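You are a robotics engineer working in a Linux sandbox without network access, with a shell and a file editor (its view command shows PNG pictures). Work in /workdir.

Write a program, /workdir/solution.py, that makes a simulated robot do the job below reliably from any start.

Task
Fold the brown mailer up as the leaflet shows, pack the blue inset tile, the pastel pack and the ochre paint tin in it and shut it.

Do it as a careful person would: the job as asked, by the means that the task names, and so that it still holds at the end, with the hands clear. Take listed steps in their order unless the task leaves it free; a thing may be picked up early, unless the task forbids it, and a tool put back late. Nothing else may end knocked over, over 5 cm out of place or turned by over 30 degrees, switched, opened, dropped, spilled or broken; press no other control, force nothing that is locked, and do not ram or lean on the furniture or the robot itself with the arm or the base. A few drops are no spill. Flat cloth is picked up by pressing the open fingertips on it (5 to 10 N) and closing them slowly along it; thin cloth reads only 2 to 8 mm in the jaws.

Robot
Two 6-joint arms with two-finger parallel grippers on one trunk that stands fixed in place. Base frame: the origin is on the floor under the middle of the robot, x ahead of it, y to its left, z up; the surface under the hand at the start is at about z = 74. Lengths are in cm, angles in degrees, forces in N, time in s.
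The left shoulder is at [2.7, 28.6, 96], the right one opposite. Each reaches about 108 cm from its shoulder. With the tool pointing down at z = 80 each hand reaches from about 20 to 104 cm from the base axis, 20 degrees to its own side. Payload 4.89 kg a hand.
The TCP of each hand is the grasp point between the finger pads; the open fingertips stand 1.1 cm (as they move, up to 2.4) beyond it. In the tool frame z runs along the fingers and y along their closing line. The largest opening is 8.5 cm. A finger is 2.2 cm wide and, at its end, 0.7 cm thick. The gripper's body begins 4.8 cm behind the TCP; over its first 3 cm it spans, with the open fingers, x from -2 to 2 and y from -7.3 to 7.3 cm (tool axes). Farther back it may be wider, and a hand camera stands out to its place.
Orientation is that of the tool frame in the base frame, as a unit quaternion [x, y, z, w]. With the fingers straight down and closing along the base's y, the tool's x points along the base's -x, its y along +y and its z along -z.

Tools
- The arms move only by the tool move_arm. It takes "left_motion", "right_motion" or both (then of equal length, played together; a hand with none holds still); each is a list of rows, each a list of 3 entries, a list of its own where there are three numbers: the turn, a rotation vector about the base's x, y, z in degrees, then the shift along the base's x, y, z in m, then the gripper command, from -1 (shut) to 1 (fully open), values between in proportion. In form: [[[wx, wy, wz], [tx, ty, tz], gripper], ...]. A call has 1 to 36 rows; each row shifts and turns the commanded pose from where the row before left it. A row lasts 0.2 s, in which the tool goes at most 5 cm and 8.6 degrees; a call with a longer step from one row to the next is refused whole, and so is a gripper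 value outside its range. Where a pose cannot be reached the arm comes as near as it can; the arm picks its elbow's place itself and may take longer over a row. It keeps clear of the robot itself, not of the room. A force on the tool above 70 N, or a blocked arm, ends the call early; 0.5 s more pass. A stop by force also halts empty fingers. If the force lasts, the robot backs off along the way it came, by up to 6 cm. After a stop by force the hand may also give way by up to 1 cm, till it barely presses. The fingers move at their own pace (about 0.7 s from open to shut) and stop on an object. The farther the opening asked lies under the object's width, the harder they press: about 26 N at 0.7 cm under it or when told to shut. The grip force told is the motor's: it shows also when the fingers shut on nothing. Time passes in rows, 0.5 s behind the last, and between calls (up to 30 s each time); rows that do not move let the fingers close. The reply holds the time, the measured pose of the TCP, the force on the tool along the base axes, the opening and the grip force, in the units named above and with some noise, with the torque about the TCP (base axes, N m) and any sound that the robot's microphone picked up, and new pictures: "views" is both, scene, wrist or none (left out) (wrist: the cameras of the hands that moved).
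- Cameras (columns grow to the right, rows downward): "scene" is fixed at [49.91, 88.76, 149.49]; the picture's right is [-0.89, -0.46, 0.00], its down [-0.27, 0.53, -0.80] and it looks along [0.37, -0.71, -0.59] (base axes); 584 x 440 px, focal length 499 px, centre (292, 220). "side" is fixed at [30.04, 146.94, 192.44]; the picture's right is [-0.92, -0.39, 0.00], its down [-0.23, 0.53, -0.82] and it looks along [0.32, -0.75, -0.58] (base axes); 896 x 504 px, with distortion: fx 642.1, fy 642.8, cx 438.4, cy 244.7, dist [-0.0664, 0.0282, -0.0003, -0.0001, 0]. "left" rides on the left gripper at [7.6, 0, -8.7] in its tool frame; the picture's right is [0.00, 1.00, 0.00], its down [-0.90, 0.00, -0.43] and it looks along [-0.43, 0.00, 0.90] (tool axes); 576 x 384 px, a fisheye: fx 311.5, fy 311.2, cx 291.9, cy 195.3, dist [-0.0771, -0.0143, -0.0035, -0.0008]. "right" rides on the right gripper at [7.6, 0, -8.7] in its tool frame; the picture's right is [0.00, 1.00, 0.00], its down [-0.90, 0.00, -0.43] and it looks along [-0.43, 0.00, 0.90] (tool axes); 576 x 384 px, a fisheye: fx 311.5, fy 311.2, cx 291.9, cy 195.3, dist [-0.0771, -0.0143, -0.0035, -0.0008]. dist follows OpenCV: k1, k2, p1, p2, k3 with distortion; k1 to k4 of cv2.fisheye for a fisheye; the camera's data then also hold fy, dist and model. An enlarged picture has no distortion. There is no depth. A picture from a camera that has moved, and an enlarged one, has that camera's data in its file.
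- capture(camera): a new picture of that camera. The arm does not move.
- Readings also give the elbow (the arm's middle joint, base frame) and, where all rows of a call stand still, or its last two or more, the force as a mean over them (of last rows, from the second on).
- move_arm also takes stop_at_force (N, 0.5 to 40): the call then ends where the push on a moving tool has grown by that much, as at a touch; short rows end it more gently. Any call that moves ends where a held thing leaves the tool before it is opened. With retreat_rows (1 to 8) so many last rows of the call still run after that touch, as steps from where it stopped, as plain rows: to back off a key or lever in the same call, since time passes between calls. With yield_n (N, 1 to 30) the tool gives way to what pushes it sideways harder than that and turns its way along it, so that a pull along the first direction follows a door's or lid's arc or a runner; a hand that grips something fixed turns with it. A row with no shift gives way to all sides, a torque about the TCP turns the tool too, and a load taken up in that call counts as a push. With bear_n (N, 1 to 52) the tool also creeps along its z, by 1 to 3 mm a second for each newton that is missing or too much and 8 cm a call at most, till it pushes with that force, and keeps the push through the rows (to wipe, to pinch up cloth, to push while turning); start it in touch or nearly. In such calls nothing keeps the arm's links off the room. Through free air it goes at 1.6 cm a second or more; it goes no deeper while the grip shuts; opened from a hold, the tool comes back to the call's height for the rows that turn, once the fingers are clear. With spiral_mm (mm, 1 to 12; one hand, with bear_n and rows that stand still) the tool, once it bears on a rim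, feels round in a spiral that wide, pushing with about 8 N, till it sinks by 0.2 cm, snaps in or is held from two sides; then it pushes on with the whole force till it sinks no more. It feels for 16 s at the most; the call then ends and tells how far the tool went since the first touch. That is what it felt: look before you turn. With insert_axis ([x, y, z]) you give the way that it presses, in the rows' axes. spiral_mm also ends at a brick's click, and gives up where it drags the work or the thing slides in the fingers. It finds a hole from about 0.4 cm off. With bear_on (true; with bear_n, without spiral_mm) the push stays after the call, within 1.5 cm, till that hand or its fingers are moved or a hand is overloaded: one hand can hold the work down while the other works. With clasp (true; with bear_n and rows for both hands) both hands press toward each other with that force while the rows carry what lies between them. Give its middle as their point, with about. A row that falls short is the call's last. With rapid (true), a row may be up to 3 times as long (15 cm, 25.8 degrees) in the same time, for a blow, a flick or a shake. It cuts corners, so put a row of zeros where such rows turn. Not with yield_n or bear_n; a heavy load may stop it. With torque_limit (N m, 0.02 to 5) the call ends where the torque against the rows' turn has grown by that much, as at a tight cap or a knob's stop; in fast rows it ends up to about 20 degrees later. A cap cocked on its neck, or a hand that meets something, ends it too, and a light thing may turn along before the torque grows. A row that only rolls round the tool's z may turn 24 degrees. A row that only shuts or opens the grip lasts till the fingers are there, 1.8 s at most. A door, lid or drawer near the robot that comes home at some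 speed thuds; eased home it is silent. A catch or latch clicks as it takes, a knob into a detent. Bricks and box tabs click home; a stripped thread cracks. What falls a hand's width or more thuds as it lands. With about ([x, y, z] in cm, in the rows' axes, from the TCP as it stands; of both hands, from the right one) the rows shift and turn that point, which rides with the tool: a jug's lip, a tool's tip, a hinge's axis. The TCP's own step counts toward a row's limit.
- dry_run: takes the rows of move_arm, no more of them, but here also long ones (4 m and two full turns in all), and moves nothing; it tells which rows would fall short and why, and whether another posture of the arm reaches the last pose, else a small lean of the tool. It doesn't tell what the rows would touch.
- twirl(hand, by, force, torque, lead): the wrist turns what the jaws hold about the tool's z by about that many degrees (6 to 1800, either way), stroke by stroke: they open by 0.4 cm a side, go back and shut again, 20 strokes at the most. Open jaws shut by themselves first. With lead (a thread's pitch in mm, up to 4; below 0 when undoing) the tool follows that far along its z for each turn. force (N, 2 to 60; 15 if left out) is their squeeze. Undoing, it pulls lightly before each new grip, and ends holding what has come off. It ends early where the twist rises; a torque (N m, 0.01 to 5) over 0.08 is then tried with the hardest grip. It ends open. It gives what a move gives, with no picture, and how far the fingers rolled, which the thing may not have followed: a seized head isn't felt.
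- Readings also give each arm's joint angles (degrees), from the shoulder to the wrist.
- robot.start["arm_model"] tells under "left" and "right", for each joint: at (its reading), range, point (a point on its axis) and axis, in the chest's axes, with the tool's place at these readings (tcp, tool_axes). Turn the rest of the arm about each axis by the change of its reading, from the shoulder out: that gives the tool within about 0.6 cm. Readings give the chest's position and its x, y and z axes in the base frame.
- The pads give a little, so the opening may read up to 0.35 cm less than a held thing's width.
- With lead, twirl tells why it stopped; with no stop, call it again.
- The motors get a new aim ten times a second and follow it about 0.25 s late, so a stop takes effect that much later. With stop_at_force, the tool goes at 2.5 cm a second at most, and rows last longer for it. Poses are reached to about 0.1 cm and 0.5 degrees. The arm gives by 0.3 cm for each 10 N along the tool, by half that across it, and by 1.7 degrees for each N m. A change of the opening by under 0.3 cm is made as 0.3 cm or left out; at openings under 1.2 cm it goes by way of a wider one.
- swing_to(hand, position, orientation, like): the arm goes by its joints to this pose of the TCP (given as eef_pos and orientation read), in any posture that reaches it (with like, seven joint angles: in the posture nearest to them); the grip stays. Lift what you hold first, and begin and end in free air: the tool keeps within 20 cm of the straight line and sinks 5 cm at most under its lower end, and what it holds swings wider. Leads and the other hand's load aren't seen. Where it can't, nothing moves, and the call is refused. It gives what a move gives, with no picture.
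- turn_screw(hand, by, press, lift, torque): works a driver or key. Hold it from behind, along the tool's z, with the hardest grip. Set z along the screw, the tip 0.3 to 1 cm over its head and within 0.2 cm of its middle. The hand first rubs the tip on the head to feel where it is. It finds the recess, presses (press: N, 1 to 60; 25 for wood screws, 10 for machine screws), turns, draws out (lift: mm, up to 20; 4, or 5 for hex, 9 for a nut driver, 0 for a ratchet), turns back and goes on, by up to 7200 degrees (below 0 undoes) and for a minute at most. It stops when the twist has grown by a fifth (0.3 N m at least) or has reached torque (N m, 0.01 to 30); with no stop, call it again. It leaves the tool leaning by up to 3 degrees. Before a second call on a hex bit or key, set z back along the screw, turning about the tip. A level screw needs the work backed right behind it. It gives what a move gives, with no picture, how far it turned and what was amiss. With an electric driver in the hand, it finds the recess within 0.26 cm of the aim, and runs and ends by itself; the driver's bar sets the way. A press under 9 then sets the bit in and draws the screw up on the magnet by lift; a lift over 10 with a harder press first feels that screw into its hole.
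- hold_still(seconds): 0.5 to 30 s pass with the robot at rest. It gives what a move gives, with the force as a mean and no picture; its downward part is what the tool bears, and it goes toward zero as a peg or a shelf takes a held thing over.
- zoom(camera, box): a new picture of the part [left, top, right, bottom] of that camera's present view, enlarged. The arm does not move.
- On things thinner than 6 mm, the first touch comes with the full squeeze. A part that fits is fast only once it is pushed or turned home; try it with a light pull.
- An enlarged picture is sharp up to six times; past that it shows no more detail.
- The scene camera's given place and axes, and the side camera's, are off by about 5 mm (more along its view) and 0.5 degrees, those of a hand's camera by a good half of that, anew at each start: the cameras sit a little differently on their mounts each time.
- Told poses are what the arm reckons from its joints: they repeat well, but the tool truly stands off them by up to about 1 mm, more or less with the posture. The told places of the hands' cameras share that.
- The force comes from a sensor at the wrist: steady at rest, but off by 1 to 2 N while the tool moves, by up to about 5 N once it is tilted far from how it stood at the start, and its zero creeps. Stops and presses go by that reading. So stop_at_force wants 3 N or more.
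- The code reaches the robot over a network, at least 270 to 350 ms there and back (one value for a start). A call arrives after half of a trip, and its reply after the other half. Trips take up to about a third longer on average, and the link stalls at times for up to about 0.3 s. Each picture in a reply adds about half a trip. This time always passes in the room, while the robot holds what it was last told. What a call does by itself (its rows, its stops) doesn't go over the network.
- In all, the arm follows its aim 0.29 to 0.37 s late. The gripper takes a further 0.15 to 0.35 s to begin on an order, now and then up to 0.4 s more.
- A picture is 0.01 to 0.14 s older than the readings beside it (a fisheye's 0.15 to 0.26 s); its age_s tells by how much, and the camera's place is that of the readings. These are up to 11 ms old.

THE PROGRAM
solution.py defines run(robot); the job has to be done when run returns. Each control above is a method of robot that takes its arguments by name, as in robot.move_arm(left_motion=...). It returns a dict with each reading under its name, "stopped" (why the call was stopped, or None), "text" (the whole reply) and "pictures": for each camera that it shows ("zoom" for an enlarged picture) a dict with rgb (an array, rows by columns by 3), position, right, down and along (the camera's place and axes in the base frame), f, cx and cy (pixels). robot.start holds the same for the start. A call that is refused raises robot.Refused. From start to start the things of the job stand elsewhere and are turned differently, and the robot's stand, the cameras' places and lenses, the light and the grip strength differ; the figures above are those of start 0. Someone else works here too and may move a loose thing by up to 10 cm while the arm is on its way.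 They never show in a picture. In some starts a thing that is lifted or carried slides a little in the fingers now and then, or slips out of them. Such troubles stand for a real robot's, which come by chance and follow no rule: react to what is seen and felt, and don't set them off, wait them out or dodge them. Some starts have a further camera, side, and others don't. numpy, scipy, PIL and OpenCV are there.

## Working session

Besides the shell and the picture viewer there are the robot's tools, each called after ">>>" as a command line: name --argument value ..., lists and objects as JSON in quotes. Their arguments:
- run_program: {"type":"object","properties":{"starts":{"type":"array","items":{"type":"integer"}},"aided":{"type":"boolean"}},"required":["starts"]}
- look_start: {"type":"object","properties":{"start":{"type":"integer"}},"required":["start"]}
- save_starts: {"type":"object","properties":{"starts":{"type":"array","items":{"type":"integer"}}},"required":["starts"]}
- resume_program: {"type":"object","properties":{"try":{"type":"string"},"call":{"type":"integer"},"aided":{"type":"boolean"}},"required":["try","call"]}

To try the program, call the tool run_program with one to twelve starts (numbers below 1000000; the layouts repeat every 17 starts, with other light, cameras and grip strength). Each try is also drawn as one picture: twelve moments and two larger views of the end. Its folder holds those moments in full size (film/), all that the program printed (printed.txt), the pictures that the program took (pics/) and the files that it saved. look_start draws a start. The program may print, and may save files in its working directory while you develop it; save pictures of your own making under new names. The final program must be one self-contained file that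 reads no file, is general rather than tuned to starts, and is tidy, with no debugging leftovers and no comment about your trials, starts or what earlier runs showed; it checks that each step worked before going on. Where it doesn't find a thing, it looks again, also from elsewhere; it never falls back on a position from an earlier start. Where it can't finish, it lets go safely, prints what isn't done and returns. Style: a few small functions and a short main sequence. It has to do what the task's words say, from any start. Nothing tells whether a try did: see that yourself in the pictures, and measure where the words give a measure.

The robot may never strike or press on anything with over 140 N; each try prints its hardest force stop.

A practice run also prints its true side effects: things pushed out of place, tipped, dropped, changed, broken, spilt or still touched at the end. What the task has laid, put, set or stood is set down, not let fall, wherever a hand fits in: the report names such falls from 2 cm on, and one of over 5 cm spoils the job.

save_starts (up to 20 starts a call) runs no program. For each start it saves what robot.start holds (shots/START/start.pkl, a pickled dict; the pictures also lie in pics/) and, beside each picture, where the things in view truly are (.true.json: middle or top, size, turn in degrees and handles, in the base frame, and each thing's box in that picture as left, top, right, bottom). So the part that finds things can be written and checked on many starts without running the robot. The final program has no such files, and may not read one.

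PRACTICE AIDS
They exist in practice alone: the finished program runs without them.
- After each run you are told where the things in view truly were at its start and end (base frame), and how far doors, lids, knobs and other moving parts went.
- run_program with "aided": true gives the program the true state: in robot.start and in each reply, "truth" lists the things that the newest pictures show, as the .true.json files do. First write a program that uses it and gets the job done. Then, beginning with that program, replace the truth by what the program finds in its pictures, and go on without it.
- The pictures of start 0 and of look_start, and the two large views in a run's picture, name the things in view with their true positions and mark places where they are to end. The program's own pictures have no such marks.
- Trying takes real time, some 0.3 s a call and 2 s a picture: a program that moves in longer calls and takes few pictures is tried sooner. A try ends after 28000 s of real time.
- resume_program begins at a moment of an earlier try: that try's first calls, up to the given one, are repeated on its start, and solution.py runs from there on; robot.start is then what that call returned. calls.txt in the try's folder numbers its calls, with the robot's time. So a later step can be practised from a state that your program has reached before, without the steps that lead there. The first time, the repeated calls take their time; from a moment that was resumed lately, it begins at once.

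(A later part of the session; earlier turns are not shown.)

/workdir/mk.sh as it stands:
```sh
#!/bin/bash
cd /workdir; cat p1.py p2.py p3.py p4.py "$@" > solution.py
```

>>> run_program --starts '[6,7,9,11,13,14]' --aided true

```text
start 6: the program ran to its end; ended at 837 s after 334 calls; force stops 0; side effects: none; picture: runs/044_start6/film.png
truly, at the start (base frame, cm): brown mailer middle [73.9, -6.4, 74.1], turned -73.0 degrees; blue inset tile middle [79.6, 33.5, 74.8], turned -57.0 degrees; brown mailer inside top [74.2, -6.3, 74.3], turned -73.0 degrees; pastel pack middle [73.5, -34.8, 74.8], turned -33.0 degrees; ochre paint tin middle [95.6, -20.9, 74.8], turned -108.0 degrees; brown mailer left inner wall middle [68.1, 13.1, 74.1], turned to 0.0 degrees (shut 90.0, open 0.0); brown mailer left wall top middle [69.0, 9.8, 74.1], turned to 0.0 degrees (shut 90.0, open 0.0); brown mailer left outer wall middle [70.0, 6.5, 74.1], turned to 0.0 degrees (shut 90.0, open 0.0); brown mailer left front ear middle [61.2, 3.2, 74.1], turned to -0.0 degrees (shut 90.0, open 0.0); brown mailer left back ear middle [79.2, 8.6, 74.1], turned to 0.0 degrees (shut 90.0, open 0.0); brown mailer right front ear middle [68.5, -21.4, 74.1], turned to -0.0 degrees (shut 90.0, open 0.0); brown mailer left lid wing middle [88.9, 10.1, 74.1], turned to 0.0 degrees (shut 90.0, open 0.0); brown mailer front wall middle [64.7, -9.2, 74.1], turned to 0.0 degrees (shut 90.0, open 0.0); brown mailer back wall middle [83.0, -3.7, 74.1], turned to -0.0 degrees (shut 90.0, open 0.0); brown mailer right wall top middle [78.7, -22.7, 74.1], turned to 0.0 degrees (shut 90.0, open 0.0); brown mailer right inner wall middle [79.7, -26.0, 74.1], turned to 0.0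 degrees (shut 90.0, open 0.0)
truly, at the end (base frame, cm): brown mailer middle [68.1, -4.7, 74.1], turned -88.0 degrees; blue inset tile middle [65.4, -1.8, 75.1], turned -87.0 degrees; pastel pack middle [68.5, -7.9, 75.1], turned 2.0 degrees; ochre paint tin middle [70.8, -1.5, 75.1], turned -114.0 degrees; brown mailer right wall top middle [68.5, -14.7, 80.4], turned to 91.2 degrees (shut 90.0, open 0.0); brown mailer left wall top middle [67.8, 5.3, 80.5], turned to 88.5 degrees (shut 90.0, open 0.0); brown mailer right outer wall middle [68.5, -15.0, 77.3], turned to 89.6 degrees (shut 90.0, open 0.0); brown mailer right front ear middle [64.9, -14.8, 77.2], turned to 89.6 degrees (shut 90.0, open 0.0); brown mailer left outer wall middle [67.7, 5.6, 77.3], turned to 89.6 degrees (shut 90.0, open 0.0); brown mailer right inner wall middle [68.4, -14.3, 77.3], turned to 88.1 degrees (shut 90.0, open 0.0); brown mailer right lid wing middle [68.4, -13.7, 78.0], turned to 93.9 degrees (shut 90.0, open 0.0); brown mailer left inner wall middle [67.8, 4.9, 77.4], turned to 90.9 degrees (shut 90.0, open 0.0); brown mailer right back ear middle [71.9, -14.6, 77.1], turned to 89.6 degrees (shut 90.0, open 0.0); brown mailer left lid wing middle [67.8, 4.4, 78.0], turned to 92.8 degrees (shut 90.0, open 0.0); brown mailer left back ear middle [71.2, 5.4, 77.1], turned to 89.6 degrees (shut 90.0, open 0.0); brown mailer lid middle [68.2, -4.7, 80.4], turned to 90.1 degrees (shut 90.0, open 0.0)
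truly, parts that move: brown mailer left inner wall turns from 90 (shut) to 0 (open) degrees: 0 at the start, 0 to 99.4 on the way, 90.9 at the end; brown mailer left wall top turns from 90 (shut) to 0 (open) degrees: 0 at the start, -0.2 to 99.5 on the way, 88.5 at the end; brown mailer left outer wall turns from 90 (shut) to 0 (open) degrees: 0 at the start, 0 to 90.4 on the way, 89.6 at the end; brown mailer left front ear turns from 90 (shut) to 0 (open) degrees: -0 at the start, -7.3 to 158.1 on the way, 90 at the end; brown mailer left back ear turns from 90 (shut) to 0 (open) degrees: 0 at the start, -26.1 to 148.6 on the way, 89.6 at the end; brown mailer right front ear turns from 90 (shut) to 0 (open) degrees: -0 at the start, -7.3 to 157 on the way, 89.6 at the end; brown mailer left lid wing turns from 90 (shut) to 0 (open) degrees: 0 at the start, -29.2 to 156.5 on the way, 92.8 at the end; brown mailer front wall turns from 90 (shut) to 0 (open) degrees: 0 at the start, 0 to 138.4 on the way, 89.4 at the end

start 7: the program ran to its end; ended at 842 s after 365 calls; force stops 0; side effects: none; picture: runs/044_start7/film.png
truly, at the start (base frame, cm): brown mailer middle [73.2, -5.9, 74.1], turned -109.0 degrees; blue inset tile middle [75.3, 31.8, 74.8], turned -60.0 degrees; brown mailer inside top [73.5, -6.0, 74.3], turned -109.0 degrees; pastel pack middle [74.8, -36.9, 74.8], turned -2.0 degrees; ochre paint tin middle [94.2, -31.0, 74.8], turned -105.0 degrees; brown mailer right inner wall middle [66.4, -25.2, 74.1], turned to 0.0 degrees (shut 90.0, open 0.0); brown mailer right wall top middle [67.6, -21.9, 74.1], turned to 0.0 degrees (shut 90.0, open 0.0); brown mailer right outer wall middle [68.7, -18.6, 74.1],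 turned to 0.0 degrees (shut 90.0, open 0.0); brown mailer right back ear middle [77.8, -21.1, 74.1], turned to 0.0 degrees (shut 90.0, open 0.0); brown mailer right front ear middle [60.0, -14.9, 74.1], turned to -0.0 degrees (shut 90.0, open 0.0); brown mailer right lid wing middle [87.4, -23.1, 74.1], turned to 0.0 degrees (shut 90.0, open 0.0); brown mailer left front ear middle [68.5, 9.3, 74.1], turned to -0.0 degrees (shut 90.0, open 0.0); brown mailer back wall middle [82.2, -9.1, 74.1], turned to -0.0 degrees (shut 90.0, open 0.0); brown mailer front wall middle [64.2, -2.8, 74.1], turned to 0.0 degrees (shut 90.0, open 0.0); brown mailer lid middle [91.1, -12.1, 74.1], turned to -0.0 degrees (shut 90.0, open 0.0); brown mailer left wall top middle [78.8, 10.1, 74.1], turned to 0.0 degrees (shut 90.0, open 0.0)
truly, at the end (base frame, cm): brown mailer middle [67.7, -4.3, 74.1], turned -91.0 degrees; blue inset tile middle [65.0, -1.2, 75.1], turned -91.0 degrees; brown mailer inside top [68.1, -4.3, 74.3], turned -91.0 degrees; pastel pack middle [68.1, -7.7, 75.1], turned -1.0 degrees; ochre paint tin middle [70.7, -1.3, 75.1], turned -109.0 degrees; brown mailer right wall top middle [67.5, -14.3, 80.4], turned to 91.8 degrees (shut 90.0, open 0.0); brown mailer left wall top middle [67.9, 5.7, 80.5], turned to 89.9 degrees (shut 90.0, open 0.0); brown mailer right outer wall middle [67.5, -14.7, 77.3], turned to 89.6 degrees (shut 90.0, open 0.0); brown mailer right front ear middle [64.0, -14.3, 77.2], turned to 89.6 degrees (shut 90.0, open 0.0); brown mailer left outer wall middle [67.9, 6.0, 77.3], turned to 89.6 degrees (shut 90.0, open 0.0); brown mailer left front ear middle [64.3, 5.7, 77.2], turned to 89.7 degrees (shut 90.0, open 0.0); brown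 mailer right inner wall middle [67.5, -14.0, 77.3], turned to 87.6 degrees (shut 90.0, open 0.0); brown mailer right lid wing middle [67.5, -13.4, 78.0], turned to 93.0 degrees (shut 90.0, open 0.0); brown mailer left inner wall middle [67.9, 5.3, 77.4], turned to 89.5 degrees (shut 90.0, open 0.0); brown mailer left lid wing middle [67.9, 4.8, 78.0], turned to 92.8 degrees (shut 90.0, open 0.0); brown mailer right back ear middle [71.0, -14.4, 77.1], turned to 89.6 degrees (shut 90.0, open 0.0)
truly, parts that move: brown mailer right inner wall turns from 90 (shut) to 0 (open) degrees: 0 at the start, 0 to 109.8 on the way, 87.6 at the end; brown mailer right wall top turns from 90 (shut) to 0 (open) degrees: 0 at the start, -0.2 to 99.5 on the way, 91.8 at the end; brown mailer right outer wall turns from 90 (shut) to 0 (open) degrees: 0 at the start, 0 to 90.4 on the way, 89.6 at the end; brown mailer right back ear turns from 90 (shut) to 0 (open) degrees: 0 at the start, -46.8 to 150.3 on the way, 89.6 at the end; brown mailer right front ear turns from 90 (shut) to 0 (open) degrees: -0 at the start, -6.9 to 156.2 on the way, 89.6 at the end; brown mailer right lid wing turns from 90 (shut) to 0 (open) degrees: 0 at the start, -29.3 to 157 on the way, 93 at the end; brown mailer left front ear turns from 90 (shut) to 0 (open) degrees: -0 at the start, -6.9 to 161.7 on the way, 89.7 at the end; brown mailer back wall turns from 90 (shut) to 0 (open) degrees: -0 at the start, -0 to 151.5 on the way, 90.5 at the end

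start 9: the program ran to its end; ended at 781 s after 335 calls; force stops 0; side effects: none; picture: runs/044_start9/film.png
truly, at the start (base frame, cm): brown mailer middle [70.1, -1.7, 74.1], turned -106.0 degrees; blue inset tile middle [64.7, 31.7, 74.8], turned -99.0 degrees; brown mailer inside top [70.5, -1.8, 74.3], turned -106.0 degrees; pastel pack middle [69.8, -35.2, 74.8], turned -17.0 degrees; ochre paint tin middle [79.4, -31.6, 74.8], turned -100.0 degrees; brown mailer left front ear middle [64.6, 13.3, 74.1], turned to -0.0 degrees (shut 90.0, open 0.0); brown mailer left wall top middle [74.8, 14.6, 74.1], turned to 0.0 degrees (shut 90.0, open 0.0); brown mailer left outer wall middle [73.8, 11.3, 74.1], turned to 0.0 degrees (shut 90.0, open 0.0); brown mailer left inner wall middle [75.7, 17.9, 74.1], turned to 0.0 degrees (shut 90.0, open 0.0); brown mailer front wall middle [60.9, 0.9, 74.1], turned to 0.0 degrees (shut 90.0, open 0.0); brown mailer right inner wall middle [64.4, -21.3, 74.1], turned to 0.0 degrees (shut 90.0, open 0.0); brown mailer right front ear middle [57.5, -11.4, 74.1], turned to -0.0 degrees (shut 90.0, open 0.0); brown mailer right wall top middle [65.4, -18.0, 74.1], turned to 0.0 degrees (shut 90.0, open 0.0); brown mailer right outer wall middle [66.3, -14.7, 74.1], turned to 0.0 degrees (shut 90.0, open 0.0); brown mailer left back ear middle [82.7, 8.1, 74.1], turned to 0.0 degrees (shut 90.0, open 0.0); brown mailer back wall middle [79.3, -4.3, 74.1], turned to -0.0 degrees (shut 90.0, open 0.0)
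truly, at the end (base frame, cm): brown mailer middle [67.5, -4.7, 74.1], turned -91.0 degrees; blue inset tile middle [64.8, -1.5, 75.1], turned -91.0 degrees; brown mailer inside top [67.9, -4.7, 74.3], turned -91.0 degrees; pastel pack middle [68.0, -8.0, 75.1], turned -1.0 degrees; ochre paint tin middle [70.8, -2.0, 75.1], turned -112.0 degrees; brown mailer right wall top middle [67.4, -14.7, 80.5], turned to 88.1 degrees (shut 90.0, open 0.0); brown mailer left wall top middle [67.7, 5.3, 80.5], turned to 87.4 degrees (shut 90.0, open 0.0); brown mailer right outer wall middle [67.4, -15.0, 77.3], turned to 89.6 degrees (shut 90.0, open 0.0); brown mailer right front ear middle [63.9, -14.7, 77.2], turned to 89.6 degrees (shut 90.0, open 0.0); brown mailer left outer wall middle [67.7, 5.7, 77.3], turned to 89.6 degrees (shut 90.0, open 0.0); brown mailer left front ear middle [64.1, 5.4, 77.2], turned to 89.7 degrees (shut 90.0, open 0.0); brown mailer right inner wall middle [67.4, -14.3, 77.4], turned to 91.3 degrees (shut 90.0, open 0.0); brown mailer right lid wing middle [67.4, -13.7, 77.9], turned to 94.4 degrees (shut 90.0, open 0.0); brown mailer left inner wall middle [67.7, 4.9, 77.4], turned to 91.9 degrees (shut 90.0, open 0.0); brown mailer left lid wing middle [67.7, 4.4, 77.9], turned to 93.2 degrees (shut 90.0, open 0.0); brown mailer right back ear middle [70.9, -14.7, 77.1], turned to 89.6 degrees (shut 90.0, open 0.0)
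truly, parts that move: brown mailer left front ear turns from 90 (shut) to 0 (open) degrees: -0 at the start, -9.7 to 164.8 on the way, 89.7 at the end; brown mailer left wall top turns from 90 (shut) to 0 (open) degrees: 0 at the start, -0.2 to 99.1 on the way, 87.4 at the end; brown mailer left outer wall turns from 90 (shut) to 0 (open) degrees: 0 at the start, 0 to 90.4 on the way, 89.6 at the end; brown mailer left inner wall turns from 90 (shut) to 0 (open) degrees: 0 at the start, 0 to 108.6 on the way, 91.9 at the end; brown mailer front wall turns from 90 (shut) to 0 (open) degrees: 0 at the start, 0 to 139.5 on the way, 89.4 at the end; brown mailer right inner wall turns from 90 (shut) to 0 (open) degrees: 0 at the start, 0 to 109.5 on the way, 91.3 at the end; brown mailer right front ear turns from 90 (shut) to 0 (open) degrees: -0 at the start, -9.7 to 157.6 on the way, 89.6 at the end; brown mailer right wall top turns from 90 (shut) to 0 (open) degrees: 0 at the start, -0.1 to 99.3 on the way, 88.1 at the end

start 11: the program ran to its end; ended at 759 s after 304 calls; force stops 0; side effects: none; picture: runs/044_start11/film.png
truly, at the start (base frame, cm): brown mailer middle [72.3, -4.6, 74.1], turned -86.0 degrees; blue inset tile middle [83.7, 33.7, 74.8], turned -73.0 degrees; brown mailer inside top [72.7, -4.5, 74.3], turned -86.0 degrees; pastel pack middle [74.2, -35.4, 74.8], turned 19.0 degrees; ochre paint tin middle [85.8, -34.0, 74.8], turned -63.0 degrees; brown mailer left inner wall middle [70.9, 15.8, 74.1], turned to 0.0 degrees (shut 90.0, open 0.0); brown mailer left wall top middle [71.2, 12.4, 74.1], turned to 0.0 degrees (shut 90.0, open 0.0); brown mailer left front ear middle [62.0, 7.6, 74.1], turned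 to -0.0 degrees (shut 90.0, open 0.0); brown mailer left outer wall middle [71.4, 8.9, 74.1], turned to 0.0 degrees (shut 90.0, open 0.0); brown mailer right inner wall middle [73.7, -24.9, 74.1], turned to 0.0 degrees (shut 90.0, open 0.0); brown mailer left back ear middle [80.9, 8.9, 74.1], turned to 0.0 degrees (shut 90.0, open 0.0); brown mailer right wall top middle [73.5, -21.5, 74.1], turned to 0.0 degrees (shut 90.0, open 0.0); brown mailer right front ear middle [63.8, -18.0, 74.1], turned to -0.0 degrees (shut 90.0, open 0.0); brown mailer right outer wall middle [73.2, -18.0, 74.1], turned to 0.0 degrees (shut 90.0, open 0.0); brown mailer front wall middle [62.8, -5.2, 74.1], turned to 0.0 degrees (shut 90.0, open 0.0); brown mailer left lid wing middle [90.6, 8.3, 74.1], turned to 0.0 degrees (shut 90.0, open 0.0)
truly, at the end (base frame, cm): brown mailer middle [67.2, -4.4, 74.1], turned -89.0 degrees; blue inset tile middle [64.5, -1.4, 75.1], turned -88.0 degrees; brown mailer inside top [67.6, -4.4, 74.3], turned -89.0 degrees; pastel pack middle [67.6, -7.6, 75.1], turned 1.0 degrees; ochre paint tin middle [70.1, -1.4, 75.1], turned -74.0 degrees; brown mailer right wall top middle [67.5, -14.4, 80.5], turned to 87.0 degrees (shut 90.0, open 0.0); brown mailer left wall top middle [67.0, 5.6, 80.5], turned to 86.8 degrees (shut 90.0, open 0.0); brown mailer right outer wall middle [67.5, -14.7, 77.3], turned to 89.6 degrees (shut 90.0, open 0.0); brown mailer right front ear middle [63.9, -14.5, 77.2], turned to 89.6 degrees (shut 90.0, open 0.0); brown mailer left outer wall middle [67.0, 6.0, 77.3], turned to 89.6 degrees (shut 90.0, open 0.0); brown mailer left front ear middle [63.4, 5.5, 77.2], turned to 89.6 degrees (shut 90.0, open 0.0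); brown mailer right inner wall middle [67.5, -14.0, 77.4], turned to 92.3 degrees (shut 90.0, open 0.0); brown mailer right lid wing middle [67.5, -13.5, 77.9], turned to 92.4 degrees (shut 90.0, open 0.0); brown mailer left inner wall middle [67.0, 5.3, 77.4], turned to 92.6 degrees (shut 90.0, open 0.0); brown mailer left lid wing middle [67.0, 4.7, 77.9], turned to 92.4 degrees (shut 90.0, open 0.0); brown mailer right back ear middle [71.0, -14.3, 77.1], turned to 89.6 degrees (shut 90.0, open 0.0)
truly, parts that move: brown mailer left inner wall turns from 90 (shut) to 0 (open) degrees: 0 at the start, 0 to 109.4 on the way, 92.6 at the end; brown mailer left wall top turns from 90 (shut) to 0 (open) degrees: 0 at the start, -0.2 to 99.5 on the way, 86.8 at the end; brown mailer left front ear turns from 90 (shut) to 0 (open) degrees: -0 at the start, -6.7 to 157.5 on the way, 89.6 at the end; brown mailer left outer wall turns from 90 (shut) to 0 (open) degrees: 0 at the start, 0 to 90.4 on the way, 89.6 at the end; brown mailer right inner wall turns from 90 (shut) to 0 (open) degrees: 0 at the start, 0 to 109.5 on the way, 92.3 at the end; brown mailer left back ear turns from 90 (shut) to 0 (open) degrees: 0 at the start, -27.9 to 148.7 on the way, 89.6 at the end; brown mailer right wall top turns from 90 (shut) to 0 (open) degrees: 0 at the start, -0.2 to 99.1 on the way, 87 at the end; brown mailer right front ear turns from 90 (shut) to 0 (open) degrees: -0 at the start, -6.7 to 159.1 on the way, 89.6 at the end

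start 13: the program ran to its end; ended at 759 s after 320 calls; force stops 0; side effects: none; picture: runs/044_start13/film.png
truly, at the start (base frame, cm): brown mailer middle [71.9, -5.0, 74.1], turned -67.0 degrees; blue inset tile middle [75.2, 29.1, 74.8], turned -71.0 degrees; brown mailer inside top [72.2, -4.8, 74.3], turned -67.0 degrees; pastel pack middle [74.9, -43.3, 74.8], turned 18.0 degrees; ochre paint tin middle [86.3, -39.0, 74.8], turned -103.0 degrees; brown mailer left inner wall middle [63.9, 13.8, 74.1], turned to 0.0 degrees (shut 90.0, open 0.0); brown mailer right front ear middle [68.2, -20.5, 74.1], turned to -0.0 degrees (shut 90.0, open 0.0); brown mailer left wall top middle [65.3, 10.7, 74.1], turned to 0.0 degrees (shut 90.0, open 0.0); brown mailer left outer wall middle [66.6, 7.5, 74.1], turned to 0.0 degrees (shut 90.0, open 0.0); brown mailer left front ear middle [58.2, 3.2, 74.1], turned to -0.0 degrees (shut 90.0, open 0.0); brown mailer left back ear middle [75.5, 10.5, 74.1], turned to 0.0 degrees (shut 90.0, open 0.0); brown mailer front wall middle [63.1, -8.7, 74.1], turned to 0.0 degrees (shut 90.0, open 0.0); brown mailer right inner wall middle [79.8, -23.8, 74.1], turned to 0.0 degrees (shut 90.0, open 0.0); brown mailer right wall top middle [78.5, -20.6, 74.1], turned to 0.0 degrees (shut 90.0, open 0.0); brown mailer right outer wall middle [77.1, -17.4, 74.1], turned to 0.0 degrees (shut 90.0, open 0.0); brown mailer left lid wing middle [84.9, 13.1, 74.1], turned to 0.0 degrees (shut 90.0, open 0.0)
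truly, at the end (base frame, cm): brown mailer middle [67.8, -4.4, 74.1], turned -89.0 degrees; blue inset tile middle [65.1, -1.4, 75.1], turned -88.0 degrees; brown mailer inside top [68.2, -4.4, 74.3], turned -89.0 degrees; pastel pack middle [68.3, -7.7, 75.1], turned 1.0 degrees; ochre paint tin middle [70.8, -1.4, 75.1], turned -114.0 degrees; brown mailer right wall top middle [68.1, -14.4, 80.5], turned to 87.6 degrees (shut 90.0, open 0.0); brown mailer left wall top middle [67.6, 5.6, 80.5], turned to 89.4 degrees (shut 90.0, open 0.0); brown mailer right outer wall middle [68.1, -14.7, 77.3], turned to 89.6 degrees (shut 90.0, open 0.0); brown mailer right front ear middle [64.5, -14.5, 77.2], turned to 89.6 degrees (shut 90.0, open 0.0); brown mailer left outer wall middle [67.6, 6.0, 77.3], turned to 89.6 degrees (shut 90.0, open 0.0); brown mailer left front ear middle [64.1, 5.6, 77.2], turned to 89.7 degrees (shut 90.0, open 0.0); brown mailer right inner wall middle [68.1, -14.0, 77.4], turned to 91.7 degrees (shut 90.0, open 0.0); brown mailer right lid wing middle [68.0, -13.4, 78.0], turned to 93.6 degrees (shut 90.0, open 0.0); brown mailer left inner wall middle [67.6, 5.3, 77.4], turned to 89.9 degrees (shut 90.0, open 0.0); brown mailer left lid wing middle [67.6, 4.7, 78.0], turned to 93.3 degrees (shut 90.0, open 0.0); brown mailer right back ear middle [71.6, -14.3, 77.1], turned to 89.6 degrees (shut 90.0, open 0.0)
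truly, parts that move: brown mailer left inner wall turns from 90 (shut) to 0 (open) degrees: 0 at the start, 0 to 109.8 on the way, 89.9 at the end; brown mailer right front ear turns from 90 (shut) to 0 (open) degrees: -0 at the start, -4.3 to 159.8 on the way, 89.6 at the end; brown mailer left wall top turns from 90 (shut) to 0 (open) degrees: 0 at the start, -0.2 to 99.4 on the way, 89.4 at the end; brown mailer left outer wall turns from 90 (shut) to 0 (open) degrees: 0 at the start, 0 to 90.4 on the way, 89.6 at the end; brown mailer left front ear turns from 90 (shut) to 0 (open) degrees: -0 at the start, -4.3 to 161.1 on the way, 89.7 at the end; brown mailer left back ear turns from 90 (shut) to 0 (open) degrees: 0 at the start, -28.3 to 150 on the way, 89.6 at the end; brown mailer front wall turns from 90 (shut) to 0 (open) degrees: 0 at the start, 0 to 136.8 on the way, 89.4 at the end; brown mailer right inner wall turns from 90 (shut) to 0 (open) degrees: 0 at the start, 0 to 110 on the way, 91.7 at the end

start 14: the program ran to its end; ended at 793 s after 332 calls; force stops 0; side effects: none; picture: runs/044_start14/film.png
truly, at the start (base frame, cm): brown mailer middle [72.1, -1.6, 74.1], turned -109.0 degrees; blue inset tile middle [83.0, 36.2, 74.8], turned -112.0 degrees; brown mailer inside top [72.5, -1.7, 74.3], turned -109.0 degrees; pastel pack middle [72.7, -36.7, 74.8], turned -14.0 degrees; ochre paint tin middle [95.0, -31.3, 74.8], turned -79.0 degrees; brown mailer right inner wall middle [65.3, -20.9, 74.1], turned to 0.0 degrees (shut 90.0, open 0.0); brown mailer right wall top middle [66.4, -17.6, 74.1], turned to 0.0 degrees (shut 90.0, open 0.0); brown mailer right outer wall middle [67.6, -14.4, 74.1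], turned to 0.0 degrees (shut 90.0, open 0.0); brown mailer left front ear middle [67.5, 13.6, 74.1], turned to -0.0 degrees (shut 90.0, open 0.0); brown mailer right back ear middle [76.7, -16.9, 74.1], turned to 0.0 degrees (shut 90.0, open 0.0); brown mailer front wall middle [63.1, 1.5, 74.1], turned to 0.0 degrees (shut 90.0, open 0.0); brown mailer right front ear middle [58.9, -10.6, 74.1], turned to -0.0 degrees (shut 90.0, open 0.0); brown mailer right lid wing middle [86.2, -18.8, 74.1], turned to 0.0 degrees (shut 90.0, open 0.0); brown mailer left outer wall middle [76.6, 11.1, 74.1], turned to 0.0 degrees (shut 90.0, open 0.0); brown mailer left wall top middle [77.7, 14.4, 74.1], turned to 0.0 degrees (shut 90.0, open 0.0); brown mailer left inner wall middle [78.9, 17.6, 74.1], turned to 0.0 degrees (shut 90.0, open 0.0)
truly, at the end (base frame, cm): brown mailer middle [67.6, -4.7, 74.1], turned -91.0 degrees; blue inset tile middle [64.9, -1.7, 75.1], turned -91.0 degrees; brown mailer inside top [68.0, -4.7, 74.3], turned -91.0 degrees; pastel pack middle [67.9, -8.1, 75.1], turned -1.0 degrees; ochre paint tin middle [70.5, -1.9, 75.1], turned -91.0 degrees; brown mailer right wall top middle [67.5, -14.7, 80.5], turned to 89.2 degrees (shut 90.0, open 0.0); brown mailer left wall top middle [67.7, 5.3, 80.5], turned to 89.4 degrees (shut 90.0, open 0.0); brown mailer right outer wall middle [67.5, -15.0, 77.3], turned to 89.6 degrees (shut 90.0, open 0.0); brown mailer right front ear middle [63.9, -14.7, 77.2], turned to 89.6 degrees (shut 90.0, open 0.0); brown mailer left outer wall middle [67.7, 5.7, 77.3], turned to 89.6 degrees (shut 90.0, open 0.0); brown mailer right inner wall middle [67.5, -14.3, 77.4], turned to 90.2 degrees (shut 90.0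, open 0.0); brown mailer left front ear middle [64.2, 5.4, 77.2], turned to 89.6 degrees (shut 90.0, open 0.0); brown mailer right lid wing middle [67.5, -13.7, 78.0], turned to 93.8 degrees (shut 90.0, open 0.0); brown mailer left inner wall middle [67.7, 5.0, 77.4], turned to 90.0 degrees (shut 90.0, open 0.0); brown mailer left lid wing middle [67.7, 4.4, 78.0], turned to 93.7 degrees (shut 90.0, open 0.0); brown mailer right back ear middle [71.0, -14.7, 77.1], turned to 89.6 degrees (shut 90.0, open 0.0)
truly, parts that move: brown mailer right inner wall turns from 90 (shut) to 0 (open) degrees: 0 at the start, 0 to 109.7 on the way, 90.2 at the end; brown mailer right wall top turns from 90 (shut) to 0 (open) degrees: 0 at the start, -0.2 to 99.5 on the way, 89.2 at the end; brown mailer right outer wall turns from 90 (shut) to 0 (open) degrees: 0 at the start, 0 to 90.4 on the way, 89.6 at the end; brown mailer left front ear turns from 90 (shut) to 0 (open) degrees: -0 at the start, -8.4 to 161.6 on the way, 89.6 at the end; brown mailer right back ear turns from 90 (shut) to 0 (open) degrees: 0 at the start, -48 to 149.3 on the way, 89.6 at the end; brown mailer front wall turns from 90 (shut) to 0 (open) degrees: 0 at the start, 0 to 138.9 on the way, 89.4 at the end; brown mailer right front ear turns from 90 (shut) to 0 (open) degrees: -0 at the start, -8.4 to 155.2 on the way, 89.6 at the end; brown mailer right lid wing turns from 90 (shut) to 0 (open) degrees: 0 at the start, -29.3 to 157.9 on the way, 93.8 at the end
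```

```bash
cd /workdir; python3 sm.py 043
```

```text
(no output)
```

```bash
cd /workdir && python3 sm.py 044; ./mk.sh; cp solution.py /workdir/old/good_044.py; ./mk.sh dev.py
```

```text
start6 park park ddd f2.2 f7.7 B=91 f7.7 f1.2 eBR=87 f1.5 eFR=92 f0.5 eBL=86 f1.5 eFL=93 B=90 wL=-12 wR=-12 tinin[2.8 3 1.1] tilein[-2.6 2.9 1.1] packin[0.4 -3.2 1.1] wL=57 wL^156 w^0.04 wL=93 wR=57 wR^158 w^0.01 wR=94 err[-0.1 -0.2 -0.1] TF^114 TF=68 LID=42 LID=90 TF=90 t837.0
start7 park park ddddd f2.3 f7.8 B=90 f6.9 f1.0 eBR=88 f1.6 eFR=92 f1.4 eBL=84 f2.0 eFL=95 B=90 wL=-12 B=87 B=89 wR=-12 tinin[2.9 3.2 1.1] tilein[-2.7 3.2 1.1] park packin[0.5 -3.4 1.1] wL=57 wL^157 w^0.05 wL=93 wR=56 wR^157 w^0.05 wR=93 err[-0.1 0 0.1] TF^114 TF=68 LID=42 LID=90 TF=90 t841.9
      !264 stopped in row 8 (right hand): the held thing left the tool; the commanded pose is now the meas
      FAIL set_downR returned False
      266 set_downR pack[69.2 -36.9]e[-5.3 5.8]
start9 park park park dd f1.5 f8.6 B=91 f9.1 f1.2 eBR=88 f1.5 eFR=93 f1.2 eBL=85 f1.0 eFL=96 B=90 wL=-12 B=88 B=89 wR=-12 tinin[3.3 2.8 1.1] tilein[-2.8 3.3 1.1] packin[0.6 -3.3 1.1] wL=57 wL^157 w^0.01 wL=94 B=91 wR=56 wR^159 w^-0.02 wR=94 err[-0 -0.2 -0.4] TF^115 TF=68 LID=42 LID=91 TF=89 t780.4
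start11 park d f1.5 f7.1 B=92 f8.0 f1.4 eBR=87 f1.4 eFR=93 f1.6 eBL=86 f1.9 eFL=92 B=90 wL=-12 B=89 B=90 wR=-12 tinin[3 3 1.1] tilein[-2.6 3.1 1.1] packin[0.3 -3.2 1.1] wL=56 wL^156 w^0.04 wL=93 wR=56 wR^156 w^0.04 wR=92 err[0 0.1 -0.5] TF^115 TF=68 LID=42 LID=91 TF=89 t759.3
start13 dddd f2.1 f8.2 B=92 f7.0 f1.5 eBR=87 f1.4 eFR=94 f1.2 eBL=88 f1.8 eFL=94 B=90 wL=-12 wR=-12 tinin[3 2.9 1.1] tilein[-2.7 2.9 1.1] packin[0.4 -3.3 1.1] wL=56 wL^157 w^-0.03 wL=94 wR=56 wR^158 w^0.01 wR=94 err[0.1 0 -0.3] TF^114 TF=67 LID=42 LID=90 TF=89 t758.6
start14 park park ddd f1.8 f8.0 B=91 f8.4 f1.5 eBR=88 f1.5 eFR=91 f1.1 eBL=85 f1.3 eFL=95 B=90 wL=-12 B=88 wR=-12 tinin[2.9 2.9 1.1] tilein[-2.8 2.9 1.1] packin[0.4 -3.5 1.1] B=90 wL=56 wL^158 w^-0.03 wL=94 wR=56 wR^158 w^-0.03 wR=94 err[-0.2 -0.2 -0.5] TF^115 TF=68 LID=42 LID=90 TF=90 t792.6
```

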